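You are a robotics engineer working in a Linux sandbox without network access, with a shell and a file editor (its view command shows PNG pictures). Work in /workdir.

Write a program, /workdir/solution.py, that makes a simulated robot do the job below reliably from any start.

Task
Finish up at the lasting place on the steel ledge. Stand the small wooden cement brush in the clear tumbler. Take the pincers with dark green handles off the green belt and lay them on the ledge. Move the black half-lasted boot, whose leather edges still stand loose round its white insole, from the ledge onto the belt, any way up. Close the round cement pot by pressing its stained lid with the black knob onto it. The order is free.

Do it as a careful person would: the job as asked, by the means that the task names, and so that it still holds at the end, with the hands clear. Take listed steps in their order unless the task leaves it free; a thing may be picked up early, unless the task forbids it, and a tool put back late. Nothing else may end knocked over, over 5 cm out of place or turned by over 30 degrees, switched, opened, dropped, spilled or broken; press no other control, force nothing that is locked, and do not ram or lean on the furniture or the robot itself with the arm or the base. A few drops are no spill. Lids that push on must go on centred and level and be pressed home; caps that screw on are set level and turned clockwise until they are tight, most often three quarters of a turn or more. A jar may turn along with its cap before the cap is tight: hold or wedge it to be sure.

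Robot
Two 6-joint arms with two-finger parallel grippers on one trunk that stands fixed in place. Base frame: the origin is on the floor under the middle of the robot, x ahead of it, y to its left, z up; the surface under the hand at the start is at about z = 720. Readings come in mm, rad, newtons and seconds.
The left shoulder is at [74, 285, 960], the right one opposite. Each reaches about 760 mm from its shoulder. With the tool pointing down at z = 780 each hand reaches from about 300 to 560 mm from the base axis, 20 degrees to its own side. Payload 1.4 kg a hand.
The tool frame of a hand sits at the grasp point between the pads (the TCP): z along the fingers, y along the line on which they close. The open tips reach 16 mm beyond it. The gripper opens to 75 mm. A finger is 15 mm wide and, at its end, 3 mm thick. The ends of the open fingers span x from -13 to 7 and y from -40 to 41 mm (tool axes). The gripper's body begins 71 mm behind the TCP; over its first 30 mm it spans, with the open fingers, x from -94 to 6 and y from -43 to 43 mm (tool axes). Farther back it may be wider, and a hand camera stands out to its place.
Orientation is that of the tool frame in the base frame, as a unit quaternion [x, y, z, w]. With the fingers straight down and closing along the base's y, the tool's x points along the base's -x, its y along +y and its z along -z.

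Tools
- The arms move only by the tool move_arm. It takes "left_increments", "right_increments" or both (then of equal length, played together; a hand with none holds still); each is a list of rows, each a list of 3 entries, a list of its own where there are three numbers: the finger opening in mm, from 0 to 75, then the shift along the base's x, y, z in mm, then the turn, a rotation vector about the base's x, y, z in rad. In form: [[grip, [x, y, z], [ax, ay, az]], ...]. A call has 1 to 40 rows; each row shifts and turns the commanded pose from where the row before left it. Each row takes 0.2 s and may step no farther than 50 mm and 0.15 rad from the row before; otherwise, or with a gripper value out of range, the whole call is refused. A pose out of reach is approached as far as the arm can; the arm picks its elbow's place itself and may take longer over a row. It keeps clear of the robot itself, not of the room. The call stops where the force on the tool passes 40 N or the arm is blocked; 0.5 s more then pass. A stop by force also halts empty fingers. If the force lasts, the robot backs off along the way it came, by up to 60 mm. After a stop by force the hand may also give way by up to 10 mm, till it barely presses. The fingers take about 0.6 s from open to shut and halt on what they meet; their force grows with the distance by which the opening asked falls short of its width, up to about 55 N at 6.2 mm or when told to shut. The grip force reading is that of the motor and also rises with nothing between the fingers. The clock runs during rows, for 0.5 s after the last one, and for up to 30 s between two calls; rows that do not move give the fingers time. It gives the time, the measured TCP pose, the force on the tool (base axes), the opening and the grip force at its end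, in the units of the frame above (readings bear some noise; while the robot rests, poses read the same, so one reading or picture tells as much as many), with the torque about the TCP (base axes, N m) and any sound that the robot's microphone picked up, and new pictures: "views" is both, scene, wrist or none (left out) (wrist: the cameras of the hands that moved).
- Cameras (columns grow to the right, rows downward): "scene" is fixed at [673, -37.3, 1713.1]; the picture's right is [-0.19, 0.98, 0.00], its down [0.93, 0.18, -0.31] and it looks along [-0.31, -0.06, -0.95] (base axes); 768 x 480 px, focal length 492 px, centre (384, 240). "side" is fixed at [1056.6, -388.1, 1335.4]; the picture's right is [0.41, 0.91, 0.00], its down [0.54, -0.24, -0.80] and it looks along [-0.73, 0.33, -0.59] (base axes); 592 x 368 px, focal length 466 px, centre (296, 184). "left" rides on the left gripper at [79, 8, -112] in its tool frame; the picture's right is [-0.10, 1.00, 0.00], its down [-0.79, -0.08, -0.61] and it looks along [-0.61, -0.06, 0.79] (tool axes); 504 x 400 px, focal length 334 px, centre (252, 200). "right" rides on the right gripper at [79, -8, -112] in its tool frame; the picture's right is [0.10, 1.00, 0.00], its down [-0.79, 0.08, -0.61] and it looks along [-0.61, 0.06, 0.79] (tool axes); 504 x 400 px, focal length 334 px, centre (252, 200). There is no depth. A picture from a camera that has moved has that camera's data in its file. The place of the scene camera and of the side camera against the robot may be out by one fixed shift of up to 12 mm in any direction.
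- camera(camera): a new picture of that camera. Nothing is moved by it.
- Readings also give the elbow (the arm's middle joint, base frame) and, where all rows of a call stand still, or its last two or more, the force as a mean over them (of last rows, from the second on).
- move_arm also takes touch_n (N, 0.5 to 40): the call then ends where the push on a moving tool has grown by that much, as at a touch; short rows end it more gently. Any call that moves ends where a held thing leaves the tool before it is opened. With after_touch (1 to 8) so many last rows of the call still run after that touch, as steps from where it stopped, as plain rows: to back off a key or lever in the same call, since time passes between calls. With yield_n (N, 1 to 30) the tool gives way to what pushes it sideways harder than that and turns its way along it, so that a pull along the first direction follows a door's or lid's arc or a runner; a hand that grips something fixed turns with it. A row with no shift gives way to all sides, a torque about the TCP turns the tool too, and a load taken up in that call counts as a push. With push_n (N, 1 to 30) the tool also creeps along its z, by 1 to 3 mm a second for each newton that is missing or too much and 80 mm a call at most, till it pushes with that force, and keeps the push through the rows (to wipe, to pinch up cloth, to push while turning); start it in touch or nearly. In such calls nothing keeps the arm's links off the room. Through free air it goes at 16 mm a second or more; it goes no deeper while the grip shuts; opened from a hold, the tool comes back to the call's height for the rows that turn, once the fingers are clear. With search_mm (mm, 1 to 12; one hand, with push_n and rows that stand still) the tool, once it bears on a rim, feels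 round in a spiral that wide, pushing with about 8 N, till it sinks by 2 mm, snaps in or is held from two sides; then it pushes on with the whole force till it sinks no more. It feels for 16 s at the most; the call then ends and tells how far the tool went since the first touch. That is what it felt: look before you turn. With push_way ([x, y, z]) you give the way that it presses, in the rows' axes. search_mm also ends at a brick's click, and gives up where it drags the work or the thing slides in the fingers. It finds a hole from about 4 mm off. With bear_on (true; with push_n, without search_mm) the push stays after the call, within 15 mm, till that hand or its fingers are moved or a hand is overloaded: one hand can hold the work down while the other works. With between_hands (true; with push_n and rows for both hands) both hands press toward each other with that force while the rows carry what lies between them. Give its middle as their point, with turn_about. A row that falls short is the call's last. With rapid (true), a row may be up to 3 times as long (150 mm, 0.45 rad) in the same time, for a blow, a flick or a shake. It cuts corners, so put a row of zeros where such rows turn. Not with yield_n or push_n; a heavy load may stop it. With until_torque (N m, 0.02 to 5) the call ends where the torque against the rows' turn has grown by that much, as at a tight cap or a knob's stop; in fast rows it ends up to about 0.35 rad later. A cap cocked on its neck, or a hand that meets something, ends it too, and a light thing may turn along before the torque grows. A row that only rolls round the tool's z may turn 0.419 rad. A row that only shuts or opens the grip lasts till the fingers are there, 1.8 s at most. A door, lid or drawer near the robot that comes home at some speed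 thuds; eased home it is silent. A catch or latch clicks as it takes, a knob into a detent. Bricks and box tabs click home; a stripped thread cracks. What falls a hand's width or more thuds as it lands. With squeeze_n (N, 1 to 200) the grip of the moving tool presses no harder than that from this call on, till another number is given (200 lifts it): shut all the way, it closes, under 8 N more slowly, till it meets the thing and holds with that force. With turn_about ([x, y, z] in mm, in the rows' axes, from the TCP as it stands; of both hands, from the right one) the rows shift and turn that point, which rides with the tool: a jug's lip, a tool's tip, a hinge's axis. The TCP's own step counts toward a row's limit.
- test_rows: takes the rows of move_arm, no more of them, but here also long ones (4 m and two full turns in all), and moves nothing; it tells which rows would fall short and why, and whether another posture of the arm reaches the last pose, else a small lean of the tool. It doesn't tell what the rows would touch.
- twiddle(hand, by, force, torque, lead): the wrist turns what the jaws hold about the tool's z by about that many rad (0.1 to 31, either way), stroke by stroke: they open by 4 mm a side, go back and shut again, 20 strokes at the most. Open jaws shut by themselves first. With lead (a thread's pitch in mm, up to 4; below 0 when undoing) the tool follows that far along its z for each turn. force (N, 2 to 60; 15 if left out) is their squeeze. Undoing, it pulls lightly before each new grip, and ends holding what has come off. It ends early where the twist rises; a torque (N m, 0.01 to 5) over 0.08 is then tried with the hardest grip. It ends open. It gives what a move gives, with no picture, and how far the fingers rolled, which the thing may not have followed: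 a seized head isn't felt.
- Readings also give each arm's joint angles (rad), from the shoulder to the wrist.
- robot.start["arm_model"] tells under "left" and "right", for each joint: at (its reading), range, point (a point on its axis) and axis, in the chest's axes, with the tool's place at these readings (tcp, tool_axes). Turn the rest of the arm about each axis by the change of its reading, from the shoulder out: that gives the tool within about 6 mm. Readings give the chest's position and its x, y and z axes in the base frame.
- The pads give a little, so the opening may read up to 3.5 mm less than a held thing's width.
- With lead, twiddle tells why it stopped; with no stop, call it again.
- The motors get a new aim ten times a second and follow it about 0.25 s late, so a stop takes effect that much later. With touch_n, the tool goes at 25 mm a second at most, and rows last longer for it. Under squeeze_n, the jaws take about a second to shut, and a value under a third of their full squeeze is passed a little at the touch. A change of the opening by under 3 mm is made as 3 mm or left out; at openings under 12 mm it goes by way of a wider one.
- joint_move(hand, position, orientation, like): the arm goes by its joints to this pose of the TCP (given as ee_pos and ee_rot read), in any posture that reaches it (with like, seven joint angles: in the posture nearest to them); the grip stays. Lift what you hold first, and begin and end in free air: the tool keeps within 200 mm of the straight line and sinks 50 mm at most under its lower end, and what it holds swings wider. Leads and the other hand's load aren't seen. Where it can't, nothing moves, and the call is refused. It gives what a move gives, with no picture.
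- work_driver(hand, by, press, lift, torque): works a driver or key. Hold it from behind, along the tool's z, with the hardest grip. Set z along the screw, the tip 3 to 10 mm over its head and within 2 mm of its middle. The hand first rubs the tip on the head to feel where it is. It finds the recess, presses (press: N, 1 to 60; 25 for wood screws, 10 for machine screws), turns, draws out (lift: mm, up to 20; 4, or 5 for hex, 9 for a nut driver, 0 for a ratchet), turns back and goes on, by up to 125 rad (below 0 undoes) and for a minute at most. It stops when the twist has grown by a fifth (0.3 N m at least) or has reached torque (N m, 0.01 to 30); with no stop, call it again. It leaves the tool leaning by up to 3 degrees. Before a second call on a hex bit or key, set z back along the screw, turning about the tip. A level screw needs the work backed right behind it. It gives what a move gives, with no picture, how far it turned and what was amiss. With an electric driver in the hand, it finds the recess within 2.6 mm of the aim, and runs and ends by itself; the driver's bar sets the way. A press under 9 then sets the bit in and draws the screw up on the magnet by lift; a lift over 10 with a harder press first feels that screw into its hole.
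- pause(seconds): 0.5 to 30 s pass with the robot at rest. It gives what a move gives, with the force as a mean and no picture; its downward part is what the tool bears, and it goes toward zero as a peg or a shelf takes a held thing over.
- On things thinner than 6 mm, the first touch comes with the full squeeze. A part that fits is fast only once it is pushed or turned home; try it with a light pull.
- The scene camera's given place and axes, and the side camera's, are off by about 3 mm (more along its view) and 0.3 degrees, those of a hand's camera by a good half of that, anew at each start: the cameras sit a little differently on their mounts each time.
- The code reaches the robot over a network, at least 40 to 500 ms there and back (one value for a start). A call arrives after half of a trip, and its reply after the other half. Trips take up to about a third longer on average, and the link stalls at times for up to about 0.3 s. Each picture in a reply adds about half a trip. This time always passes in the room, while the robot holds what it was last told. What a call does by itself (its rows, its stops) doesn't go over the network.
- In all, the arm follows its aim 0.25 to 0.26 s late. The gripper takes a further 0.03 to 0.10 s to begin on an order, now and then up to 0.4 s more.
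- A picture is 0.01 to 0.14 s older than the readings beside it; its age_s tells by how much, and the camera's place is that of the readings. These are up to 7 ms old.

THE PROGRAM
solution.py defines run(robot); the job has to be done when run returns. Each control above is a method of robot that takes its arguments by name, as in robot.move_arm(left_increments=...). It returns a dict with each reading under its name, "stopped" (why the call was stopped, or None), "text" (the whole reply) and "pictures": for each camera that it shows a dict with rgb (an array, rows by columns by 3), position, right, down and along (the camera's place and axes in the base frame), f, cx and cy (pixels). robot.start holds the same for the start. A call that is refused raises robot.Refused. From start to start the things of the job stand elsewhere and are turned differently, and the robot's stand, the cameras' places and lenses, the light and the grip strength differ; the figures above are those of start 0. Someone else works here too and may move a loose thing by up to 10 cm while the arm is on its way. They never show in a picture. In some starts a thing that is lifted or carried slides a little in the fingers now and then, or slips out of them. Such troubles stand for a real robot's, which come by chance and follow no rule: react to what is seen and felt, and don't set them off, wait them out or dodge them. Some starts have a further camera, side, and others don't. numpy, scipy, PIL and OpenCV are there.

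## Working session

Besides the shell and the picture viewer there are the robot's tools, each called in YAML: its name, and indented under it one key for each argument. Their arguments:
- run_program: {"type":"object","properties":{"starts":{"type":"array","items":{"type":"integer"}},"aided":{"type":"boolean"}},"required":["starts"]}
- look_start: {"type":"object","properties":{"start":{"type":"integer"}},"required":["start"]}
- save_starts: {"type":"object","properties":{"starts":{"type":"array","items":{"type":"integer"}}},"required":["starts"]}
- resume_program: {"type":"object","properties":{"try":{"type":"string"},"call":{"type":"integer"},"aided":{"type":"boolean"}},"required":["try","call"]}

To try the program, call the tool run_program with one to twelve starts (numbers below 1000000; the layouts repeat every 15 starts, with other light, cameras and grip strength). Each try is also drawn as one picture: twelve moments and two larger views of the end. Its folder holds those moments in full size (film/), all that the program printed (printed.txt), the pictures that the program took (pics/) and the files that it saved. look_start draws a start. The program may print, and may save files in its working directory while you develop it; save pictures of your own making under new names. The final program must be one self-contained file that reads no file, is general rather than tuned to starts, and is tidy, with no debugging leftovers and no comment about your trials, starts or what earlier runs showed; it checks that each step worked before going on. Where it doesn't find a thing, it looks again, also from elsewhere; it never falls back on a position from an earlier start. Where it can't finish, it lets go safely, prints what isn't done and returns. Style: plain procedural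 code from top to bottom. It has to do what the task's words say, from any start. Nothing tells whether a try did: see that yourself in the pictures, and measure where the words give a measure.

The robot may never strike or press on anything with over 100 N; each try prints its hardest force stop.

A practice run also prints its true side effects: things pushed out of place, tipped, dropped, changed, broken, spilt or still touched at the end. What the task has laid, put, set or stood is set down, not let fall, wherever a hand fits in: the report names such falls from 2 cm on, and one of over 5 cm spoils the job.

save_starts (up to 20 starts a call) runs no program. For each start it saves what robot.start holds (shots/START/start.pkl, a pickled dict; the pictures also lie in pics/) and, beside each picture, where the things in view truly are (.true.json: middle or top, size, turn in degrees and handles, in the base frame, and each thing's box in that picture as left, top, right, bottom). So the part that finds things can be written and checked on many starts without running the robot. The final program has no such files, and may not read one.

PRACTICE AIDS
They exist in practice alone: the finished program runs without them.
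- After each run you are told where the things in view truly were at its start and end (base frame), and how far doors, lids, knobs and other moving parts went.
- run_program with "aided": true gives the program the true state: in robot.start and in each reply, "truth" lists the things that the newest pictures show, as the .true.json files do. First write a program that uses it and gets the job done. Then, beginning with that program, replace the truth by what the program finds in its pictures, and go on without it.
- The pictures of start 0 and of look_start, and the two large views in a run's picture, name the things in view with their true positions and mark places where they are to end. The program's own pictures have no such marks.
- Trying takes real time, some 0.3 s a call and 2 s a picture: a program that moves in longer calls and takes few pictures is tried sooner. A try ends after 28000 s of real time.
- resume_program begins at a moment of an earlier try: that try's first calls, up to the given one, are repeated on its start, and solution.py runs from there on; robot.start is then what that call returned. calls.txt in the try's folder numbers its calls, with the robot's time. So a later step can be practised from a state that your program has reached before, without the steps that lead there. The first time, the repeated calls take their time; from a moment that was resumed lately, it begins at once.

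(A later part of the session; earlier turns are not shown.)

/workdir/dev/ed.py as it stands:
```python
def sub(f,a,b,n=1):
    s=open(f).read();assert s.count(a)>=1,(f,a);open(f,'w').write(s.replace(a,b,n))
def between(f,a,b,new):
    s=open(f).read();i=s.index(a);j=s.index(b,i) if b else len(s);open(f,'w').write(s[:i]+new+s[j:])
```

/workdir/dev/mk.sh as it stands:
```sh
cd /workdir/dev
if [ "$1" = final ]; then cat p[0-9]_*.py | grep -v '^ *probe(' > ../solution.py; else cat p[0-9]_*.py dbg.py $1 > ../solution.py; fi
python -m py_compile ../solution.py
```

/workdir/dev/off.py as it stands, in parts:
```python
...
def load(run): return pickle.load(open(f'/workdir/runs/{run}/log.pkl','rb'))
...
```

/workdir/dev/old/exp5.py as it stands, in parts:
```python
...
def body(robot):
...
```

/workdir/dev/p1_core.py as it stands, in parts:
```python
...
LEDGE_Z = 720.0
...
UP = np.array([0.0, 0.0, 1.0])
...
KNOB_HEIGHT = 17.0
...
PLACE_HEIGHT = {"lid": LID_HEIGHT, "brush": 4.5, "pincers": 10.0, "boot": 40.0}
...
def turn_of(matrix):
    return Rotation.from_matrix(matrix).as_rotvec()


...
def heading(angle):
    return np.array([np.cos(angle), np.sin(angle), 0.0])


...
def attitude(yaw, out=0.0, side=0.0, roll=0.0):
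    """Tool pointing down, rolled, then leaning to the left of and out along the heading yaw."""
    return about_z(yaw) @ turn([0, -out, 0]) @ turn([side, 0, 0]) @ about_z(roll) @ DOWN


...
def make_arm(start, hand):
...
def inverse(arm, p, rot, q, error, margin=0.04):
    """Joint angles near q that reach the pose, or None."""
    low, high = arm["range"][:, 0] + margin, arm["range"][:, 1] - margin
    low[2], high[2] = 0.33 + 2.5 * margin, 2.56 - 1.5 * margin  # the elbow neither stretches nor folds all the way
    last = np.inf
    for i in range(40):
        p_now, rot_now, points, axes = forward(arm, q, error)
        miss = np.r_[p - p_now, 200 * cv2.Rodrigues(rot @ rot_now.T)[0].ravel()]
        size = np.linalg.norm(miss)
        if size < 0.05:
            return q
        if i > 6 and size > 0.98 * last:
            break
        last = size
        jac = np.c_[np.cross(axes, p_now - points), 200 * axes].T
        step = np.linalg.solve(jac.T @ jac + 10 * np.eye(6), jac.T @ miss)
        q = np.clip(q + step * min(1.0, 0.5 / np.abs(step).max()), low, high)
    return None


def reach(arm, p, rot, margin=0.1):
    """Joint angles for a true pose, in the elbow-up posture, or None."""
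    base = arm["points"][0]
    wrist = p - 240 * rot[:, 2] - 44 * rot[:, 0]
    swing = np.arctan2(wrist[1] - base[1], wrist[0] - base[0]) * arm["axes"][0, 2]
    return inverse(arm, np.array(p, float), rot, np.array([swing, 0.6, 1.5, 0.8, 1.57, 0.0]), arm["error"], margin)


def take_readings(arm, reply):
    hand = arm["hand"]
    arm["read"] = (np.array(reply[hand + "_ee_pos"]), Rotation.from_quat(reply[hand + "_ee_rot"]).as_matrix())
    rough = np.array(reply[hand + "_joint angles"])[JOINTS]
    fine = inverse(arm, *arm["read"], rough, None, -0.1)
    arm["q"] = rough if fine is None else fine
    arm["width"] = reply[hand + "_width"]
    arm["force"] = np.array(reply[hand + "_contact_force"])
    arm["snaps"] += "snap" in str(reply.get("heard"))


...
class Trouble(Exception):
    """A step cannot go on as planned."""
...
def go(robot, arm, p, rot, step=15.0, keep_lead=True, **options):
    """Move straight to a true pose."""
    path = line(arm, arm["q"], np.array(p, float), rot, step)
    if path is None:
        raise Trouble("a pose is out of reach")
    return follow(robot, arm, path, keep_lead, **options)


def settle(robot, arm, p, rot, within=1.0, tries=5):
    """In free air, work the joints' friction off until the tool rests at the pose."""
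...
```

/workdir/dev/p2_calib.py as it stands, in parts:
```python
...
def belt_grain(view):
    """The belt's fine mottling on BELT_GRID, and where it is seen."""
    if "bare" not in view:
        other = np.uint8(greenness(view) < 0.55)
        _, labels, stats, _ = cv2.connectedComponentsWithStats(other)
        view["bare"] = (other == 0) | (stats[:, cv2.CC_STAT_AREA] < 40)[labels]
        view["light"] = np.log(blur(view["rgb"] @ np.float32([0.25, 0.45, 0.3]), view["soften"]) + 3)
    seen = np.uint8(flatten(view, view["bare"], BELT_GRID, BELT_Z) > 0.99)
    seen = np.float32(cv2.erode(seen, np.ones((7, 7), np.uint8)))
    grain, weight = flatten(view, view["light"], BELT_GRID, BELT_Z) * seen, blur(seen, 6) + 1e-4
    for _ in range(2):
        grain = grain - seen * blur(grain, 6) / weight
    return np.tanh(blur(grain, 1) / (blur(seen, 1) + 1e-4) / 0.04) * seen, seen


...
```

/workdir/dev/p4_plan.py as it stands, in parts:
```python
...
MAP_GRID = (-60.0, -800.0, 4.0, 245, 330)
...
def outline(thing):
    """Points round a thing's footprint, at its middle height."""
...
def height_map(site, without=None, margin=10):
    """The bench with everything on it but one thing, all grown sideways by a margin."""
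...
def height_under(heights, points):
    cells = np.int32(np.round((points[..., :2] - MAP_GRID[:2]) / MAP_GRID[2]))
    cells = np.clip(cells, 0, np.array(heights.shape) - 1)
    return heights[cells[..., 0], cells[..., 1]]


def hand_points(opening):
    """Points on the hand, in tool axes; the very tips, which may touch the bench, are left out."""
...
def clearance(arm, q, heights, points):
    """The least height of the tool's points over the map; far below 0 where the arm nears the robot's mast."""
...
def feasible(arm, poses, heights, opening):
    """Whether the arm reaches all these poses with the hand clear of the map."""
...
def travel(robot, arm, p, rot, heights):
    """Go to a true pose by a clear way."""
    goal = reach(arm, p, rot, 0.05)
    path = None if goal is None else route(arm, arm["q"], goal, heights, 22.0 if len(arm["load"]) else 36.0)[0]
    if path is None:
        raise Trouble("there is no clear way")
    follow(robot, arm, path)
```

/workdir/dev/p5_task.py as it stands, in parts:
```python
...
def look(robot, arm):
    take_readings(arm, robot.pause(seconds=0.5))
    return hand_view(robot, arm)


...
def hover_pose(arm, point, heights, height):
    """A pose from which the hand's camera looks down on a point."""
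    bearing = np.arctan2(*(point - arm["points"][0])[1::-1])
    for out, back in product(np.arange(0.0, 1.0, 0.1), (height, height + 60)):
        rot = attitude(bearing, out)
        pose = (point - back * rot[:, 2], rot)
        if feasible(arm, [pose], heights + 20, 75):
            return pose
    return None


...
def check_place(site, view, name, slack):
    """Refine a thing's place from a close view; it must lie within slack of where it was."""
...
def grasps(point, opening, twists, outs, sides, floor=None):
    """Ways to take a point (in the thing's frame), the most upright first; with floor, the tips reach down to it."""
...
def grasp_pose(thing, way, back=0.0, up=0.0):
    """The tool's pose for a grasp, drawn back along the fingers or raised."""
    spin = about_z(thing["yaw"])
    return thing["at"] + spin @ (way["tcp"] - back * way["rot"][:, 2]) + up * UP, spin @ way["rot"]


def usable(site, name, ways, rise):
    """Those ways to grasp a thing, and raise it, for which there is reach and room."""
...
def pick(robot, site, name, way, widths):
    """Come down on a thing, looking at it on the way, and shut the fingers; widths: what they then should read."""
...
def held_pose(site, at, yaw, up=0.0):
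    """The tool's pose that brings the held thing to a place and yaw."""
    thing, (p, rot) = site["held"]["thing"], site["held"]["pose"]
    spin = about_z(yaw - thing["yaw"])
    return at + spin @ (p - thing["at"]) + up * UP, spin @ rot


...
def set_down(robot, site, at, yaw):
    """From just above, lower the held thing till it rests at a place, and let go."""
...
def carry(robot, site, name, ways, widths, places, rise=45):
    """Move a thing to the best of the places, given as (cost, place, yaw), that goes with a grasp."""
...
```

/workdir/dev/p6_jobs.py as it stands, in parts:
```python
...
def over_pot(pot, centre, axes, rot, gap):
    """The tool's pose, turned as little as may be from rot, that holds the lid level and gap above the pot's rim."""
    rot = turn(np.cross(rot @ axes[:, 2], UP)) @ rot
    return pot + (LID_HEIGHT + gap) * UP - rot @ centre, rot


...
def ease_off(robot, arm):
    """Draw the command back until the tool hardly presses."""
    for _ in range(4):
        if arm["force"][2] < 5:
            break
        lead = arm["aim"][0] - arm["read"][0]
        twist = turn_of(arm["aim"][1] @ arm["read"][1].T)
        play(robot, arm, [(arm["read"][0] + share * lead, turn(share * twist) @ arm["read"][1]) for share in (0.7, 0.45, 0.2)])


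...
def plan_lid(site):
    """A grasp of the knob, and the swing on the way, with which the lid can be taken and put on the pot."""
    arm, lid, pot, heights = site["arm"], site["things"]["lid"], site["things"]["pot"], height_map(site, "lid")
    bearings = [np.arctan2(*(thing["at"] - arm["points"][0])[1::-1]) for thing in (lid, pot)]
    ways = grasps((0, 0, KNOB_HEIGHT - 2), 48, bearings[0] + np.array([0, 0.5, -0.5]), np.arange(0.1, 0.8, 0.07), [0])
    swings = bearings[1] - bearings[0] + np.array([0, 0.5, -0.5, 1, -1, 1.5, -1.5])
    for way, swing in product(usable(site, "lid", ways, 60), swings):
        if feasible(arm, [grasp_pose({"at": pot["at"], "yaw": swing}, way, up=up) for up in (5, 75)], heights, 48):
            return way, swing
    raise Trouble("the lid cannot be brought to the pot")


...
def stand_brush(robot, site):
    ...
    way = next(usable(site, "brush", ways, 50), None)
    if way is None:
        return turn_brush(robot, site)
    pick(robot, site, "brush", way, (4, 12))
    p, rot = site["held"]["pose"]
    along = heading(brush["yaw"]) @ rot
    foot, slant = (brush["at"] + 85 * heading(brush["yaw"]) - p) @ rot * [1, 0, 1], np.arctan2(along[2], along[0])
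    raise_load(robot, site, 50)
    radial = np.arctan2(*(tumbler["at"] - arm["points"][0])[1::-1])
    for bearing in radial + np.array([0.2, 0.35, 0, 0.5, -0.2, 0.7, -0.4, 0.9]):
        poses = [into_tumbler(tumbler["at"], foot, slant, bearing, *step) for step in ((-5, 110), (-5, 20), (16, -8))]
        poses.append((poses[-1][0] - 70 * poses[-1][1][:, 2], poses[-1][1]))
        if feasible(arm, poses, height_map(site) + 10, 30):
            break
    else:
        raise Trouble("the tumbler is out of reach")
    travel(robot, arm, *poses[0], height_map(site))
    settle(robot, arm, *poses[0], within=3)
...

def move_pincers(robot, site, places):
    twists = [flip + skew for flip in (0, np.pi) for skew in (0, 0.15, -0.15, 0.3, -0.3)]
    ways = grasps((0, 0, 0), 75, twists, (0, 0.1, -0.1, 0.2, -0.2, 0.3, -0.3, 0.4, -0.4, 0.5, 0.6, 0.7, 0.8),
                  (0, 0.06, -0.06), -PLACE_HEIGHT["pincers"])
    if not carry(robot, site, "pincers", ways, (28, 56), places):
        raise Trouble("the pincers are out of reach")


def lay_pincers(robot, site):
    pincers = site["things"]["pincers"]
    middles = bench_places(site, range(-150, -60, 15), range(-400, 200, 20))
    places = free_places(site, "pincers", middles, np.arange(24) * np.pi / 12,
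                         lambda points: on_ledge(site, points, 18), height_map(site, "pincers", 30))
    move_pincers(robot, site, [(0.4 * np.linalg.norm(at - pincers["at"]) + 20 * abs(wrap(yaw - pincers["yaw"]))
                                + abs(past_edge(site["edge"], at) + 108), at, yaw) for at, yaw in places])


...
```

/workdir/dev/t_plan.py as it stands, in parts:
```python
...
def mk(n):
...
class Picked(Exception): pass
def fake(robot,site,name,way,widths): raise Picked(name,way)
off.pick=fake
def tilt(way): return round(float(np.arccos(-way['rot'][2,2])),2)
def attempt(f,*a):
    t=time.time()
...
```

```bash
cd /workdir/dev && cat > t15.py <<'E'
from t_plan import *
for n in (9,10):
    s,sh=mk(n);arm=s['arm'];lid=s['things']['lid'];pot=s['things']['pot'];H=height_map(s,'lid')
    b=[np.arctan2(*(t["at"] - arm["points"][0])[1::-1]) for t in (lid, pot)]
    ways=grasps((0,0,KNOB_HEIGHT-2),48,b[0]+np.array([0,.5,-.5]),np.arange(.1,.8,.07),[0])
    U=list(usable(s,'lid',ways,60));print(n,len(U))
    if U:
      w=U[0]
      for sw in b[1]-b[0]+np.array([0,.5,-.5,1,-1]):
        o=[]
        for up in (5,75):
            p,R=grasp_pose({'at':pot['at'],'yaw':sw},w,up=up);q=reach(arm,p,R,0.0)
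            if q is None: o.append(None);continue
            pts=p+hand_points(48)@R.T;c=pts[:,2]-height_under(H,pts);o.append((np.degrees(q).round(),round(clearance(arm,q,H,hand_points(48))),pts[c.argmin()].round()))
        print(o)
E
python t15.py; cat x_body.py; cut -c1-170 /workdir/runs/012*/printed.txt | head -40
```

```text
9 30
[(array([-32.,   4., 142.,  28.,  90.,  -0.]), -161, array([ 130., -353.,  939.])), (array([-32.,  -6., 133.,  47.,  90.,  -0.]), -91, array([ 130., -353., 1009.]))]
[(array([-29.,   4., 142.,  29.,  87., -26.]), 19, array([ 232., -387.,  801.])), (array([-29.,  -6., 133.,  48.,  87., -26.]), 89, array([ 232., -387.,  871.]))]
[(array([-34.,   4., 142.,  29.,  93.,  26.]), 19, array([ 256., -391.,  801.])), (array([-34.,  -6., 133.,  48.,  93.,  26.]), 89, array([ 256., -391.,  871.]))]
[(array([-27.,   3., 143.,  30.,  85., -53.]), 19, array([ 222., -393.,  801.])), (array([-27.,  -7., 134.,  50.,  85., -53.]), 89, array([ 222., -393.,  871.]))]
[(array([-36.,   3., 143.,  30.,  95.,  53.]), 19, array([ 264., -402.,  801.])), (array([-36.,  -7., 134.,  50.,  95.,  53.]), 89, array([ 264., -402.,  871.]))]
10 25
[(array([-29.,   6., 140.,  28.,  90.,  -0.]), 19, array([ 256., -382.,  801.])), (array([-29.,  -4., 131.,  47.,  90.,  -0.]), 89, array([ 256., -382.,  871.]))]
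[(array([-27.,   5., 140.,  29.,  87., -26.]), 19, array([ 243., -383.,  801.])), (array([-27.,  -4., 131.,  48.,  87., -26.]), 89, array([ 243., -383.,  871.]))]
[(array([-32.,   5., 140.,  29.,  93.,  26.]), 19, array([ 268., -387.,  801.])), (array([-32.,  -4., 131.,  48.,  93.,  26.]), 89, array([ 268., -387.,  871.]))]
[(array([-25.,   4., 141.,  31.,  85., -53.]), 19, array([ 233., -390.,  801.])), (array([-25.,  -5., 132.,  50.,  85., -53.]), 89, array([ 233., -390.,  871.]))]
[(array([-34.,   4., 141.,  31.,  95.,  53.]), 19, array([ 275., -397.,  801.])), (array([-34.,  -5., 132.,  50.,  95.,  53.]), 89, array([ 275., -397.,  871.]))]

def run(robot):
    import pickle,re
    arm=make_arm(robot.start,'right');unknown=np.full(MAP_GRID[3:], 870, np.float32)
    for each in (make_arm(robot.start, "left"), arm):
        travel(robot, each, *PARKED[each["hand"]], unknown)
    out=[]
    for y,z,yaw,o in [(140,900,1.2,0.1),(140,900,1.2,0.5),(140,900,1.2,0.85),(0,900,1.0,0.0),(0,900,1.0,0.5),(60,860,1.6,0.85),(200,900,1.7,0.85),(-100,800,0.6,0.0),(-100,760,0,0.0),(-200,760,0,0.0),(0,760,0.8,0.0),(100,760,1.0,0.1),(-100,760,0,0.4),(-250,760,0,0.4),(0,760,2.0,0.4)]:
        P,R=np.array([400.,y,z]),attitude(yaw,o)
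        try: travel(robot,arm,P+[0,0,1000-z-60],R,unknown-30)
        except Trouble as t: print(y,z,t);continue
        p,rot=arm['aim']
        rows=[[75,(P-p).tolist(),[0,0,0]]]+[[75,[-8,0,0],[0,0,0]]]*39
        r=robot.test_rows(right_increments=rows)
        out.append((P,R,r['text']))
    pickle.dump((arm,out),open('body.pkl','wb'))
140 900 there is no clear way
0 900 there is no clear way
0 760 there is no clear way
100 760 there is no clear way
```

```bash
cd /workdir/dev && cat > x_body.py <<'E'

def run(robot):
    import pickle,re
    arm=make_arm(robot.start,'right');unknown=np.full(MAP_GRID[3:], 700, np.float32)
    travel(robot,arm,np.array([380.,-380,900]),attitude(-0.2,0.1),unknown)
    out=[]
    for b,z,o,roll in [(-.55,806,0,0),(-.55,806,.1,0),(-.55,806,.1,.5),(-.55,806,.1,-.5),(-.55,806,.3,0),(-.55,806,.5,0),(-.55,875,.1,0),(-.55,875,.1,.5),(-.2,806,.1,0),(-.8,806,.1,0),(-.3,740,0,0),(0.3,740,0,0),(0.3,740,-.3,0),(0.3,740,.3,1.5)]:
        P,R=np.array([60,-300,z])+360*heading(b),attitude(b,o,0,roll)
        p,rot=arm['aim']
        rows=[[75,(P-p).tolist(),turn_of(R@rot.T).tolist()]]+[[75,(-5*heading(b)).tolist(),[0,0,0]]]*39
        t=robot.test_rows(right_increments=rows)['text'];out.append((P,R,b,t))
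    pickle.dump((arm,out),open('body.pkl','wb'))
E
sh mk.sh x_body.py
```

```text
(no output)
```

run_program:
  starts: [9]
  aided: true

```text
start 9: the program ran to its end; ended at 5 s after 15 calls; force stops 0; side effects: none; picture: runs/017_start9/film.png
truly, at the start (base frame, mm): cement brush middle [457.0, -310.0, 720.0], turned 0.0 degrees; tea glass top [304.0, 24.0, 732.0], turned 110.0 degrees; lasting pincers middle [596.0, -134.0, 724.0], turned -44.0 degrees; steel ledge top [307.0, 350.0, 720.0], turned 0.0 degrees; half-lasted boot middle [330.0, -181.0, 755.0], turned -89.0 degrees; cement pot middle [240.0, -410.0, 751.0], turned -39.0 degrees; tumbler middle [304.0, 24.0, 766.0], turned 110.0 degrees; outer heel margin of the first open boot middle [246.0, -130.0, 790.0], turned to 72.0 degrees (shut 0.0, open 125.0); outer ball margin of the first open boot middle [247.0, -203.0, 799.0], turned to 72.0 degrees (shut 0.0, open 125.0); inner heel margin of the first open boot middle [241.0, -135.0, 730.0], turned to 72.0 degrees (shut 0.0, open 125.0); lasted boot middle [516.0, 116.0, 749.0], turned 84.0 degrees; inner ball margin of the first open boot middle [241.0, -209.0, 731.0], turned to 72.0 degrees (shut 0.0, open 125.0); cement pot lid middle [510.0, -400.0, 733.0], turned 0.0 degrees; green pincer handle middle [574.0, -147.0, 724.0], turned to 12.9 degrees (shut 0.0, open 32.0)
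truly, at the end (base frame, mm): cement brush middle [457.0, -310.0, 720.0], turned 0.0 degrees; tea glass top [304.0, 24.0, 732.0], turned 110.0 degrees; lasting pincers middle [596.0, -134.0, 724.0], turned -44.0 degrees; steel ledge top [307.0, 350.0, 720.0], turned 0.0 degrees; half-lasted boot middle [330.0, -181.0, 755.0], turned -89.0 degrees; cement pot middle [240.0, -410.0, 751.0], turned -39.0 degrees; tumbler middle [304.0, 24.0, 766.0], turned 110.0 degrees; outer heel margin of the first open boot middle [246.0, -130.0, 790.0], turned to 72.0 degrees (shut 0.0, open 125.0); cement pot lid middle [510.0, -400.0, 733.0], turned 0.0 degrees; outer ball margin of the first open boot middle [247.0, -203.0, 799.0], turned to 72.0 degrees (shut 0.0, open 125.0); inner heel margin of the first open boot middle [241.0, -135.0, 730.0], turned to 72.0 degrees (shut 0.0, open 125.0); inner ball margin of the first open boot middle [241.0, -209.0, 731.0], turned to 72.0 degrees (shut 0.0, open 125.0); lasted boot middle [516.0, 116.0, 749.0], turned 84.0 degrees; green pincer handle middle [574.0, -147.0, 724.0], turned to 12.9 degrees (shut 0.0, open 32.0); start button middle [551.0, -717.0, 788.0], slid to -0.0 (shut 0.0, open 4.0); belt direction switch middle [614.0, -726.0, 792.0], turned to -40.0 degrees (shut -40.0, open 40.0)
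truly, parts that move: outer heel margin of the first open boot turns from 0 (shut) to 125 (open) degrees: 72 at the start, 72 to 72 on the way, 72 at the end; outer ball margin of the first open boot turns from 0 (shut) to 125 (open) degrees: 72 at the start, 72 to 72 on the way, 72 at the end; inner heel margin of the first open boot turns from 0 (shut) to 125 (open) degrees: 72 at the start, 72 to 72 on the way, 72 at the end; inner ball margin of the first open boot turns from 0 (shut) to 125 (open) degrees: 72 at the start, 72 to 72 on the way, 72 at the end; green pincer handle turns from 0 (shut) to 32 (open) degrees: 12.9 at the start, 12.9 to 12.9 on the way, 12.9 at the end; start button slides from 0 (shut) to 4 (open) mm: -0 at the start, -0 to -0 on the way, -0 at the end; belt direction switch turns from -40 (shut) to 40 (open) degrees: -40 at the start, -40 to -40 on the way, -40 at the end
```

```bash
cd /workdir/dev && cat > t16.py <<'E'
from off import *
import re
arm,out=pickle.load(open('/workdir/runs/017_start9/body.pkl','rb'))
print(out[0][3][:600])
for P,R,b,t in out:
    m=re.search(r'rows? (\d+)',t);k=int(m.group(1)) if m else 41
    p=P-5*(k-2)*heading(b);q=reach(arm,p,R,-0.1);print(k,round(360-5*(k-2)),p,None if q is None else np.degrees(q).round(),t[:110].replace('\n',' '))
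E
python t16.py
```

```text
every row is in reach
41 165 [ 200.7 -386.2  806. ] [-31.   2. 146.  31.  90.   0.] every row is in reach
40 170 [ 204.9 -388.9  806. ] [-31.  -3. 150.  27.  90.   0.] right hand would fall short: row 40 (row 40: the arm would meet the robot's body; short by 5.0 mm and 0.0 rad;
41 165 [ 200.7 -386.2  806. ] [-25.  -5. 152.  27.  91. -22.] every row is in reach
35 195 [ 226.2 -401.9  806. ] [-37.   2. 146.  27.  89.  23.] right hand would fall short: row 35, 36, 37, 38, 39, 40 (row 35: the arm would meet the robot's body; short by
37 185 [ 217.7 -396.7  806. ] None right hand would fall short: row 37, 38, 39, 40 (row 37: the arm would meet the robot's body; short by 5.0 mm 
22 260 [ 281.7 -435.9  806. ] [-31.  -2. 153.   0.  90.   0.] right hand would fall short: row 22, 23, 24, 25, 26, 27, 28, 29, 30, 31, 32, 33, 34, 35, 36, 37, 38, 39, 40 (r
39 175 [ 209.2 -391.5  875. ] [-31. -12. 139.  47.  90.   0.] right hand would fall short: row 39, 40 (row 39: the arm would meet the robot's body; short by 6.0 mm and 0.0 
41 165 [ 200.7 -386.2  875. ] [-25. -16. 142.  48.  91. -22.] every row is in reach
41 165 [ 221.7 -332.8  806. ] [-11.  -4. 151.  27.  90.   0.] every row is in reach
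41 165 [ 175.  -418.4  806. ] [-46.  -4. 151.  27.  90.   0.] every row is in reach
32 210 [ 260.6 -362.1  740. ] [-17.  25. 140.  16.  90.   0.] right hand would fall short: row 32, 33, 34, 35, 36, 37, 38, 39, 40 (row 32: the arm would meet the robot's bo
33 205 [ 255.8 -239.4  740. ] [ 17.  24. 141.  15.  90.   0.] right hand would fall short: row 33, 34, 35, 36, 37, 38, 39, 40 (row 33: the arm would meet the robot's body; 
41 165 [ 217.6 -251.2  740. ] [ 17.  33. 134.  30.  90.   0.] every row is in reach
34 200 [ 251.1 -240.9  740. ] None right hand would fall short: row 34, 35, 36, 37, 38, 39, 40 (row 34: the arm would meet the robot's body; shor
```

```bash
cd /workdir/dev
python - <<'E'
exec(open('/workdir/dev/ed.py').read())
sub('p1_core.py','2.56 - 1.5 * margin','2.68 - margin')
f='p6_jobs.py'
sub(f,'''    for _ in range(4):
        settle(robot, arm, *over_pot(''','''    for _ in range(2):
        settle(robot, arm, *over_pot(''')
between(f,'def move_pincers(','def lay_pincers(','''def plan_rake(site):
    """A pose with the open fingers on the bench behind the pincers, and the pull that draws them in; or None."""
    pincers, heights = site["things"]["pincers"], height_map(site, "pincers", 5)
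    rim, tilts = outline(pincers) - pincers["at"], np.arange(0.2, 0.8, 0.07)
    for aside, swing, length, out in product((0, 25, -25, 50, -50, 80, -80), (0, 0.3, -0.3, 0.6, -0.6), (75, 45), tilts):
        bearing = bearing_of(site["arm"], pincers["at"]) + swing
        along, across, rot = heading(bearing), heading(bearing + np.pi / 2), attitude(bearing, out)
        behind = np.max(rim @ along, where=np.abs(rim @ across - aside) < 48, initial=-np.inf) + 12 + 20 * np.tan(out)
        if behind > -np.inf and height_under(heights, pincers["at"] + rim - length * along).max() <= LEDGE_Z:
            tips = pincers["at"] + aside * across + behind * along + (1 - PLACE_HEIGHT["pincers"]) * UP
            p, pull = tips - rot @ [2, 0, 16], -(length + 12) * along
            if feasible(site["arm"], [(p + shift, rot) for shift in (60 * UP, 0, pull, pull + 60 * UP)], heights, 75):
                return p, rot, pull
    return None


def fetch_pincers(robot, site):
    """Bring pincers that lie too far out nearer: drag them by one end, or else rake them in."""
    arm, pincers = site["arm"], site["things"]["pincers"]
    pull, heights = -70 * heading(bearing_of(arm, pincers["at"])), height_map(site, "pincers")
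    if height_under(heights, outline(pincers) + pull).max() <= LEDGE_Z:
        for x in (-40, 40, -70):
            for way in usable(site, "pincers", pincers_grasps(x), 10):
                if feasible(arm, [grasp_pose(dict(pincers, at=pincers["at"] + pull), way)], heights, 75):
                    pick(robot, site, "pincers", way, (10, 60))
                    go(robot, arm, *held_pose(site, pincers["at"] + pull, pincers["yaw"], 6), step=7)
                    set_down(robot, site, pincers["at"] + pull, pincers["yaw"])
                    return
    plan = plan_rake(site)
    if not plan:
        raise Trouble("the pincers are out of reach")
    p, rot, pull = plan
    arm["grip"] = 75
    travel(robot, arm, p + 60 * UP, rot, height_map(site))
    check_place(site, look(robot, arm), "pincers", 15)
    go(robot, arm, p + 25 * UP, rot, step=8)
    settle(robot, arm, p + 25 * UP, rot, within=2.5, tries=2)
    go(robot, arm, p, rot, step=4)
    go(robot, arm, p + pull, rot, step=6)
    go(robot, arm, p + 0.9 * pull + 60 * UP, rot, step=8, keep_lead=False)


def pincers_grasps(x):
    twists = [flip + skew for flip in (0, np.pi) for skew in (0, 0.15, -0.15, 0.3, -0.3)]
    return grasps((x, 0, 0), 75, twists, (0, 0.1, -0.1, 0.2, -0.2, 0.3, -0.3, 0.4, -0.4, 0.5, 0.6, 0.7, 0.76),
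                  (0, 0.06, -0.06), -PLACE_HEIGHT["pincers"])


def move_pincers(robot, site, places):
    ways = list(usable(site, "pincers", pincers_grasps(0), 45))
    if not ways:
        fetch_pincers(robot, site)
    elif not carry(robot, site, "pincers", ways, (28, 56), places):
        raise Trouble("there is no place for the pincers")


''')
sub(f,'''    bearings = [np.arctan2(*(thing["at"] - arm["points"][0])[1::-1]) for thing in (lid, pot)]''','''    bearings = [bearing_of(arm, thing["at"]) for thing in (lid, pot)]''')
sub(f,'''    radial = np.arctan2(*(tumbler["at"] - arm["points"][0])[1::-1])
    for bearing in radial + np''','''    for bearing in bearing_of(arm, tumbler["at"]) + np''')
sub('p5_task.py','''    bearing = np.arctan2(*(point - arm["points"][0])[1::-1])
    for out, back in product(np.arange(0.0, 1.0, 0.1), (height, height + 60)):
        rot = attitude(bearing, out)''','''    for out, back in product(np.arange(0.0, 1.0, 0.1), (height, height + 60)):
        rot = attitude(bearing_of(arm, point), out)''')
between('p1_core.py','def reach(','def take_readings(','''def bearing_of(arm, point):
    """The direction in which a point lies from the arm's foot."""
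    return np.arctan2(*(point - arm["points"][0])[1::-1])


def reach(arm, p, rot, margin=0.1):
    """Joint angles for a true pose, in the elbow-up posture, or None."""
    swing = bearing_of(arm, p - 240 * rot[:, 2] - 44 * rot[:, 0]) * arm["axes"][0, 2]
    return inverse(arm, np.array(p, float), rot, np.array([swing, 0.6, 1.5, 0.8, 1.57, 0.0]), arm["error"], margin)


''')
E
cat > t15.py <<'E'
from t_plan import *
s,sh=mk(10);arm=s['arm'];th=s['things'];th['lid'].update(at=th['pot']['at']+5*UP,top=815.,on_pot=True);th['brush']={'at':th['tumbler']['at'],'radius':55,'top':905.}
boot=th['boot'];print(boot['at'],np.degrees(boot['yaw']),th['tumbler']['at']);H=height_map(s,'boot',5)
ways = grasps((5, 0, -14), 66, (0, np.pi), (0, 0.15, -0.15, 0.3), (0, 0.1, -0.1, 0.2, -0.2))
print(len(list(usable(s,'boot',ways,20))))
for w in ways[:8]:
    o=[]
    for p,R in (grasp_pose(boot,w),grasp_pose(boot,w,back=125)):
        q=reach(arm,p,R,0.0)
        if q is None: o.append(None);continue
        pts=p+hand_points(66)@R.T;c=pts[:,2]-height_under(H,pts);o.append((np.degrees(q).round(),round(clearance(arm,q,H,hand_points(66))),pts[c.argmin()].round()))
    print(o)
s,sh=mk(12);th=s['things'];th.pop('lid');th.pop('brush');print(plan_rake(s))
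E
python t15.py
```

```text
[ 216.5 -255.5  760. ] -88.28112661460753 [278.5  25.  812. ]
0
[None, (array([  0., -22., 146.,  57.,  90.,  88.]), 49, array([ 167., -253.,  911.]))]
[None, (array([ 27., -18., 143.,  55.,  90., -65.]), 49, array([ 167., -271.,  911.]))]
[None, (array([ 16., -20., 144.,  59.,  98., 105.]), 46, array([ 166., -228.,  908.]))]
[None, (array([-15., -18., 145.,  55.,  82.,  73.]), 42, array([ 169., -318.,  904.]))]
[None, (array([ 12., -22., 145.,  56.,  82., -80.]), 46, array([ 168., -296.,  908.]))]
[None, (array([ 39.,  -9., 139.,  56.,  97., -53.]), 42, array([ 166., -206.,  904.]))]
[None, (array([ -0., -33., 151.,  56.,  90.,  88.]), -169, array([ 141., -310.,  931.]))]
[None, (array([  0., -12., 139.,  59.,  90.,  89.]), 147, array([ 265., -250.,  867.]))]
(array([666.2, -96.2, 730.6]), array([[-0.7, -0.3,  0.6],
       [-0.2,  0.9,  0.2],
       [-0.6,  0. , -0.8]]), array([-82.5, -27.7,  -0. ]))
```

```bash
cd /workdir/dev && cat > t15.py <<'E'
from t_plan import *
s,sh=mk(10);arm=s['arm'];th=s['things'];th['lid'].update(at=th['pot']['at']+5*UP,top=815.,on_pot=True);th['brush']={'at':th['tumbler']['at'],'radius':55,'top':905.}
boot=th['boot'];H=height_map(s,'boot',5)
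import itertools
for tw,o,sd in itertools.product((0,.25,-.25,np.pi,np.pi+.25,np.pi-.25),(0,.15,-.15,.3,-.3,.42,-.42),(0,.1,-.1,.2,-.2,.3,-.3)):
    ws=list(usable(s,'boot',grasps((5,0,-14),66,[tw],[o],[sd]),20))
    if ws and abs(sd)<.25:
        p,R=grasp_pose(boot,ws[0]);q=reach(arm,p,R);pts=p+hand_points(66)[56:]@R.T
        print(round(tw,2),o,sd,np.degrees(q).round(),round((pts[:,2]-height_under(height_map(s),pts)).min()))
E
python t15.py
```

```text
0.25 -0.15 -0.2 [ -4.  20. 147.  26.  86.  71.] -5
2.89 -0.15 0.2 [ 25.  23. 142.  29.  90. -53.] -2
2.89 -0.3 0.2 [ 30.  29. 137.  34.  95. -48.] -17
2.89 -0.42 0.2 [ 34.  34. 133.  38.  99. -44.] -31
```

View /workdir/shots/10/pics/000_side.png

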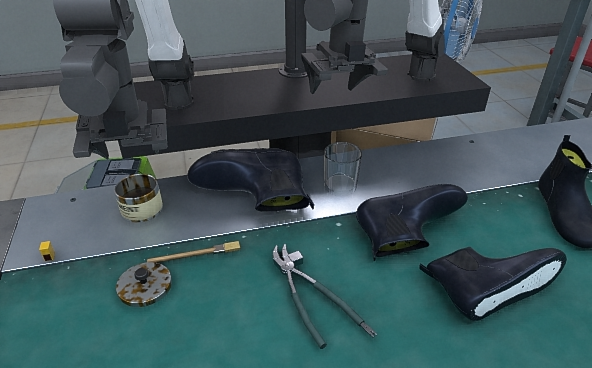

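```bash
cd /workdir/dev && python - <<'E'
exec(open('/workdir/dev/ed.py').read())
f='p6_jobs.py'
sub(f,'''    ways = grasps((5, 0, -14), 66, (0, np.pi), (0, 0.15, -0.15, 0.3), (0, 0.1, -0.1, 0.2, -0.2))
    ways = list(usable(site, "boot", ways, 20))
''','''    twists = [flip + skew for flip in (0, np.pi) for skew in (0, 0.25, -0.25)]
    ways = grasps((5, 0, -14), 66, twists, (0, 0.15, -0.15), (0, 0.1, -0.1, 0.2, -0.2, 0.3, -0.3))
    ways = list(usable(site, "boot", ways, 20))[:12]
''')
sub('t_plan.py',"off.pick=fake","off.pick=fake\ndef ftravel(*a): raise Picked('rake',{'rot':a[3]})\noff.travel=ftravel")
E
time python t_plan.py | cut -c1-140; cat > x_lid.py <<'E'

_op=over_pot;OFF=[np.zeros(3)]
def over_pot(pot,centre,axes,rot,gap): return _op(pot+OFF[0],centre,axes,rot,gap)
def undone(site):
    return [] if site['pressed'] else [("closing the cement pot", close_pot, ("lid", "pot"))]
_r2=run
def run(robot):
    a=robot.start['right_ee_pos'][0]*7.3;OFF[0]=4.5*heading(a);print(OFF[0]);_r2(robot)
TRIES=2
E
sh mk.sh x_lid.py
```

```text
0 sh[0. 0.] pot[ 279. -412.] pin[ 609. -128.] -170 | lid t0.1 sw-0.3 | boot: pin t0.4 2s | lay: pin t0.4 2s
1 sh[0. 0.] pot[ 360. -408.] pin[ 577. -117.] -15 | lid t0.1 sw-0.1 | boot: pin t0.3 2s | lay: pin t0.3 1s
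2 sh[0. 0.] pot[ 292. -404.] pin[ 692. -154.] -138 | lid t0.1 sw-0.2 | boot: pin t0.76 2s | lay: pin t0.7 2s
3 sh[0. 0.] pot[ 330. -380.] pin[ 607. -213.] 117 | lid t0.1 sw-0.1 | boot: pin t0.12 2s | lay: pin t0.12 2s
4 sh[ 50. -50.] pot[ 388. -522.] pin[ 615. -219.] -104 | lid t0.17 sw-0.3 | boot: pin t0.12 4s | lay: pin t0.12 1s
5 sh[50. 50.] pot[ 352. -342.] pin[ 579. -127.] -74 | lid t0.1 sw-0.0 | boot: pin t0.12 4s | lay: pin t0.12 1s
6 sh[50.  0.] pot[ 353. -393.] pin[ 622. -225.] 99 | lid t0.17 sw-0.1 | boot: pin t0.4 4s | lay: pin t0.4 1s
7 sh[0. 0.] pot[ 334. -504.] pin[ 589. -101.] 155 | lid t0.1 sw-0.4 | boot: boo t0.0 0s | lay: pin t0.4 3s
8 sh[0. 0.] pot[ 259. -433.] pin[ 654. -153.] 173 | lid t0.1 sw-0.4 | boot: boo t0.0 0s | lay: pin t0.6 2s
9 sh[0. 0.] pot[ 240. -411.] pin[ 589. -134.] -37 | lid t0.1 sw0.2 | boot: pin t0.4 2s | lay: pin t0.4 1s
10 sh[-50.   0.] pot[ 252. -407.] pin[ 549. -130.] -161 | lid t0.1 sw-0.3 | boot: pin t0.2 2s | lay: pin t0.2 1s
11 sh[  0. -50.] pot[ 296. -466.] pin[ 603. -123.] 175 | lid t0.1 sw-0.3 | boot: boo t0.15 0s | lay: pin t0.4 1s
12 sh[50. 50.] pot[ 296. -396.] pin[ 608. -116.] 108 | lid t0.1 sw-0.3 | boot: pin t0.7 4s | lay: pin t0.76 2s
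13 sh[  0. -50.] pot[ 309. -445.] pin[ 657. -110.] -174 | lid t0.1 sw-0.2 | boot: boo t0.1 0s | lay: pin t0.6 2s
14 sh[  0. -50.] pot[ 361. -496.] pin[ 557. -158.] 170 | lid t0.1 sw-0.3 | boot: boo t0.1 0s | lay: pin t0.2 1s
real	0m56.342s
user	0m53.652s
sys	0m0.168s
```

run_program:
  starts: [9,4,3,25]
  aided: true

```text
start 9: the program ran to its end; ended at 337 s after 291 calls; force stops 0; side effects: none; picture: runs/018_start9/film.png
truly, at the start (base frame, mm): cement brush middle [457.0, -310.0, 720.0], turned 0.0 degrees; tea glass top [304.0, 24.0, 732.0], turned 110.0 degrees; lasting pincers middle [596.0, -134.0, 724.0], turned -44.0 degrees; steel ledge top [307.0, 350.0, 720.0], turned 0.0 degrees; half-lasted boot middle [330.0, -181.0, 755.0], turned -89.0 degrees; cement pot middle [240.0, -410.0, 751.0], turned -39.0 degrees; tumbler middle [304.0, 24.0, 766.0], turned 110.0 degrees; outer heel margin of the first open boot middle [246.0, -130.0, 790.0], turned to 72.0 degrees (shut 0.0, open 125.0); outer ball margin of the first open boot middle [247.0, -203.0, 799.0], turned to 72.0 degrees (shut 0.0, open 125.0); inner heel margin of the first open boot middle [241.0, -135.0, 730.0], turned to 72.0 degrees (shut 0.0, open 125.0); lasted boot middle [516.0, 116.0, 749.0], turned 84.0 degrees; inner ball margin of the first open boot middle [241.0, -209.0, 731.0], turned to 72.0 degrees (shut 0.0, open 125.0); cement pot lid middle [510.0, -400.0, 733.0], turned 0.0 degrees; green pincer handle middle [574.0, -147.0, 724.0], turned to 12.9 degrees (shut 0.0, open 32.0)
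truly, at the end (base frame, mm): cement brush middle [436.0, -213.0, 721.0], turned 0.0 degrees; tea glass top [304.0, 24.0, 732.0], turned 110.0 degrees; lasting pincers middle [596.0, -134.0, 724.0], turned -44.0 degrees; steel ledge top [307.0, 350.0, 720.0], turned 0.0 degrees; half-lasted boot middle [330.0, -181.0, 755.0], turned -89.0 degrees; cement pot middle [240.0, -408.0, 751.0], turned -40.0 degrees; cement pot lid middle [240.0, -408.0, 792.0], turned 6.0 degrees; outer ball margin of the first open boot middle [247.0, -203.0, 799.0], turned to 72.0 degrees (shut 0.0, open 125.0); start button middle [551.0, -717.0, 788.0], slid to -0.0 (shut 0.0, open 4.0); inner ball margin of the first open boot middle [241.0, -209.0, 731.0], turned to 72.0 degrees (shut 0.0, open 125.0); lasted boot middle [526.0, 446.0, 779.0], turned -19.0 degrees; lasted boot middle [543.0, 638.0, 779.0], turned 2.0 degrees
truly, parts that move: outer heel margin of the first open boot turns from 0 (shut) to 125 (open) degrees: 72 at the start, 72 to 72 on the way, 72 at the end; outer ball margin of the first open boot turns from 0 (shut) to 125 (open) degrees: 72 at the start, 72 to 72 on the way, 72 at the end; inner heel margin of the first open boot turns from 0 (shut) to 125 (open) degrees: 72 at the start, 72 to 72 on the way, 72 at the end; inner ball margin of the first open boot turns from 0 (shut) to 125 (open) degrees: 72 at the start, 72 to 72 on the way, 72 at the end; green pincer handle turns from 0 (shut) to 32 (open) degrees: 12.9 at the start, 12.9 to 12.9 on the way, 12.9 at the end; start button slides from 0 (shut) to 4 (open) mm: -0 at the start, -0 to -0 on the way, -0 at the end; belt direction switch turns from -40 (shut) to 40 (open) degrees: -40 at the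 start, -40 to -40 on the way, -40 at the end
[1.8 4.1 0. ]
Trouble in closing the cement pot: the lid does not go home
All done.

start 4: the program ran to its end; ended at 235 s after 133 calls; force stops 0; side effects: none; picture: runs/018_start4/film.png
truly, at the start (base frame, mm): cement brush middle [507.0, -360.0, 720.0], turned 0.0 degrees; tea glass top [389.0, 45.0, 732.0], turned -138.0 degrees; lasting pincers middle [618.0, -225.0, 724.0], turned -111.0 degrees; steel ledge top [357.0, 300.0, 720.0], turned 0.0 degrees; half-lasted boot middle [380.0, -231.0, 755.0], turned -89.0 degrees; cement pot middle [388.0, -521.0, 751.0], turned 164.0 degrees; outer ball margin of the first open boot middle [297.0, -253.0, 799.0], turned to 72.0 degrees (shut 0.0, open 125.0); tumbler middle [389.0, 45.0, 766.0], turned -138.0 degrees; outer heel margin of the first open boot middle [296.0, -180.0, 790.0], turned to 72.0 degrees (shut 0.0, open 125.0); inner ball margin of the first open boot middle [291.0, -259.0, 731.0], turned to 72.0 degrees (shut 0.0, open 125.0); inner heel margin of the first open boot middle [291.0, -185.0, 730.0], turned to 72.0 degrees (shut 0.0, open 125.0); lasted boot middle [566.0, 66.0, 749.0], turned 84.0 degrees; cement pot lid middle [560.0, -450.0, 733.0], turned 0.0 degrees; green pincer handle middle [597.0, -210.0, 724.0], turned to 12.9 degrees (shut 0.0, open 32.0)
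truly, at the end (base frame, mm): cement brush middle [506.0, -360.0, 720.0], turned -1.0 degrees; tea glass top [389.0, 45.0, 732.0], turned -138.0 degrees; lasting pincers middle [618.0, -225.0, 724.0], turned -111.0 degrees; steel ledge top [357.0, 300.0, 720.0], turned 0.0 degrees; half-lasted boot middle [380.0, -231.0, 755.0], turned -89.0 degrees; cement pot middle [395.0, -526.0, 751.0], turned 160.0 degrees; cement pot lid middle [395.0, -526.0, 792.0], turned -21.0 degrees; outer ball margin of the first open boot middle [297.0, -253.0, 799.0], turned to 72.0 degrees (shut 0.0, open 125.0); green pincer handle middle [597.0, -210.0, 724.0], turned to 12.9 degrees (shut 0.0, open 32.0); outer heel margin of the first open boot middle [296.0, -180.0, 790.0], turned to 72.0 degrees (shut 0.0, open 125.0); inner ball margin of the first open boot middle [291.0, -259.0, 731.0], turned to 72.0 degrees (shut 0.0, open 125.0); inner heel margin of the first open boot middle [291.0, -185.0, 730.0], turned to 72.0 degrees (shut 0.0, open 125.0); flask cap middle [202.0, 672.0, 636.0], turned 0.0 degrees; start button middle [601.0, -767.0, 788.0], slid to -0.0 (shut 0.0, open 4.0); vacuum flask middle [202.0, 672.0, 549.0], turned 0.0 degrees; lasted boot middle [566.0, 66.0, 749.0], turned 84.0 degrees
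truly, parts that move: outer ball margin of the first open boot turns from 0 (shut) to 125 (open) degrees: 72 at the start, 72 to 72 on the way, 72 at the end; outer heel margin of the first open boot turns from 0 (shut) to 125 (open) degrees: 72 at the start, 72 to 72 on the way, 72 at the end; inner ball margin of the first open boot turns from 0 (shut) to 125 (open) degrees: 72 at the start, 72 to 72 on the way, 72 at the end; inner heel margin of the first open boot turns from 0 (shut) to 125 (open) degrees: 72 at the start, 72 to 72 on the way, 72 at the end; green pincer handle turns from 0 (shut) to 32 (open) degrees: 12.9 at the start, 12.9 to 12.9 on the way, 12.9 at the end; start button slides from 0 (shut) to 4 (open) mm: -0 at the start, -0 to -0 on the way, -0 at the end; belt direction switch turns from -40 (shut) to 40 (open) degrees: -40 at the start, -40 to -40 on the way, -40 at the end; stop button slides from 0 (shut) to 4 (open) mm: -0 at the start, -0 to -0 on the way, -0 at the end
[ 3.2 -3.1  0. ]
All done.

start 3: the program ran to its end; ended at 349 s after 259 calls; force stops 0; side effects: none; picture: runs/018_start3/film.png
truly, at the start (base frame, mm): cement brush middle [457.0, -310.0, 720.0], turned 0.0 degrees; tea glass top [233.0, 29.0, 732.0], turned 1.0 degrees; lasting pincers middle [600.0, -210.0, 724.0], turned 110.0 degrees; steel ledge top [307.0, 350.0, 720.0], turned 0.0 degrees; half-lasted boot middle [330.0, -181.0, 755.0], turned -89.0 degrees; cement pot middle [330.0, -379.0, 751.0], turned -102.0 degrees; outer ball margin of the first open boot middle [247.0, -203.0, 799.0], turned to 72.0 degrees (shut 0.0, open 125.0); tumbler middle [233.0, 29.0, 766.0], turned 1.0 degrees; outer heel margin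 of the first open boot middle [246.0, -130.0, 790.0], turned to 72.0 degrees (shut 0.0, open 125.0); inner ball margin of the first open boot middle [241.0, -209.0, 731.0], turned to 72.0 degrees (shut 0.0, open 125.0); inner heel margin of the first open boot middle [241.0, -135.0, 730.0], turned to 72.0 degrees (shut 0.0, open 125.0); cement pot lid middle [510.0, -400.0, 733.0], turned 0.0 degrees; lasted boot middle [516.0, 116.0, 749.0], turned 84.0 degrees; green pincer handle middle [626.0, -208.0, 724.0], turned to 12.9 degrees (shut 0.0, open 32.0)
truly, at the end (base frame, mm): cement brush middle [441.0, -284.0, 721.0], turned 0.0 degrees; tea glass top [233.0, 29.0, 732.0], turned 1.0 degrees; lasting pincers middle [600.0, -210.0, 724.0], turned 110.0 degrees; steel ledge top [307.0, 350.0, 720.0], turned 0.0 degrees; half-lasted boot middle [330.0, -181.0, 755.0], turned -89.0 degrees; cement pot middle [328.0, -378.0, 751.0], turned -104.0 degrees; outer ball margin of the first open boot middle [247.0, -203.0, 799.0], turned to 72.0 degrees (shut 0.0, open 125.0); lasted boot middle [526.0, 446.0, 779.0], turned -19.0 degrees; lasted boot middle [543.0, 638.0, 779.0], turned 2.0 degrees; cement pot lid middle [507.0, -403.0, 733.0], turned -1.0 degrees; start button middle [551.0, -717.0, 788.0], slid to -0.0 (shut 0.0, open 4.0); inner ball margin of the first open boot middle [241.0, -209.0, 731.0], turned to 72.0 degrees (shut 0.0, open 125.0)
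truly, parts that move: outer ball margin of the first open boot turns from 0 (shut) to 125 (open) degrees: 72 at the start, 72 to 72 on the way, 72 at the end; outer heel margin of the first open boot turns from 0 (shut) to 125 (open) degrees: 72 at the start, 72 to 72 on the way, 72 at the end; inner ball margin of the first open boot turns from 0 (shut) to 125 (open) degrees: 72 at the start, 72 to 72 on the way, 72 at the end; inner heel margin of the first open boot turns from 0 (shut) to 125 (open) degrees: 72 at the start, 72 to 72 on the way, 72 at the end; green pincer handle turns from 0 (shut) to 32 (open) degrees: 12.9 at the start, 12.9 to 12.9 on the way, 12.9 at the end; start button slides from 0 (shut) to 4 (open) mm: -0 at the start, -0 to -0 on the way, -0 at the end; belt direction switch turns from -40 (shut) to 40 (open) degrees: -40 at the start, -40 to -40 on the way, -40 at the end; stop button slides from 0 (shut) to 4 (open) mm: -0 at the start, -0 to -0 on the way, -0 at the end
[-1.3  4.3  0. ]
Trouble in closing the cement pot: the pot has moved
Trouble in closing the cement pot: the pot has moved
Not done: closing the cement pot

start 25: the program ran to its end; ended at 154 s after 136 calls; force stops 0; side effects: none; picture: runs/018_start25/film.png
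truly, at the start (base frame, mm): cement brush middle [407.0, -310.0, 720.0], turned 0.0 degrees; tea glass top [279.0, 20.0, 732.0], turned -143.0 degrees; lasting pincers middle [545.0, -136.0, 724.0], turned -168.0 degrees; steel ledge top [257.0, 350.0, 720.0], turned 0.0 degrees; half-lasted boot middle [280.0, -181.0, 755.0], turned -89.0 degrees; cement pot middle [252.0, -406.0, 751.0], turned 42.0 degrees; tumbler middle [279.0, 20.0, 766.0], turned -143.0 degrees; outer ball margin of the first open boot middle [197.0, -203.0, 799.0], turned to 72.0 degrees (shut 0.0, open 125.0); outer heel margin of the first open boot middle [196.0, -130.0, 790.0], turned to 72.0 degrees (shut 0.0, open 125.0); lasted boot middle [466.0, 116.0, 749.0], turned 84.0 degrees; cement pot lid middle [460.0, -400.0, 733.0], turned 0.0 degrees; green pincer handle middle [546.0, -110.0, 724.0], turned to 12.9 degrees (shut 0.0, open 32.0)
truly, at the end (base frame, mm): cement brush middle [406.0, -310.0, 720.0], turned -1.0 degrees; tea glass top [279.0, 20.0, 732.0], turned -143.0 degrees; lasting pincers middle [545.0, -136.0, 724.0], turned -168.0 degrees; steel ledge top [257.0, 350.0, 720.0], turned 0.0 degrees; half-lasted boot middle [280.0, -181.0, 755.0], turned -89.0 degrees; cement pot middle [252.0, -407.0, 751.0], turned 43.0 degrees; cement pot lid middle [252.0, -410.0, 796.0], turned 11.0 degrees; flask cap middle [102.0, 722.0, 636.0], turned 0.0 degrees; start button middle [501.0, -717.0, 788.0], slid to -0.0 (shut 0.0, open 4.0); lasted boot middle [493.0, 638.0, 779.0], turned 2.0 degrees; lasted boot middle [476.0, 446.0, 779.0], turned -19.0 degrees; outer ball margin of the first open boot middle [197.0, -203.0, 799.0], turned to 72.0 degrees (shut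 0.0, open 125.0); stop button middle [501.0, -783.0, 788.0], slid to -0.0 (shut 0.0, open 4.0); belt direction switch middle [564.0, -726.0, 792.0], turned to -40.0 degrees (shut -40.0, open 40.0)
truly, parts that move: outer ball margin of the first open boot turns from 0 (shut) to 125 (open) degrees: 72 at the start, 72 to 72 on the way, 72 at the end; outer heel margin of the first open boot turns from 0 (shut) to 125 (open) degrees: 72 at the start, 72 to 72 on the way, 72 at the end; green pincer handle turns from 0 (shut) to 32 (open) degrees: 12.9 at the start, 12.9 to 12.9 on the way, 12.9 at the end; start button slides from 0 (shut) to 4 (open) mm: -0 at the start, -0 to -0 on the way, -0 at the end; stop button slides from 0 (shut) to 4 (open) mm: -0 at the start, -0 to -0 on the way, -0 at the end; belt direction switch turns from -40 (shut) to 40 (open) degrees: -40 at the start, -40 to -40 on the way, -40 at the end; inner ball margin of the first open boot turns from 0 (shut) to 125 (open) degrees: 72 at the start, 72 to 72 on the way, 72 at the end
[-2.1 -4.   0. ]
All done.
```

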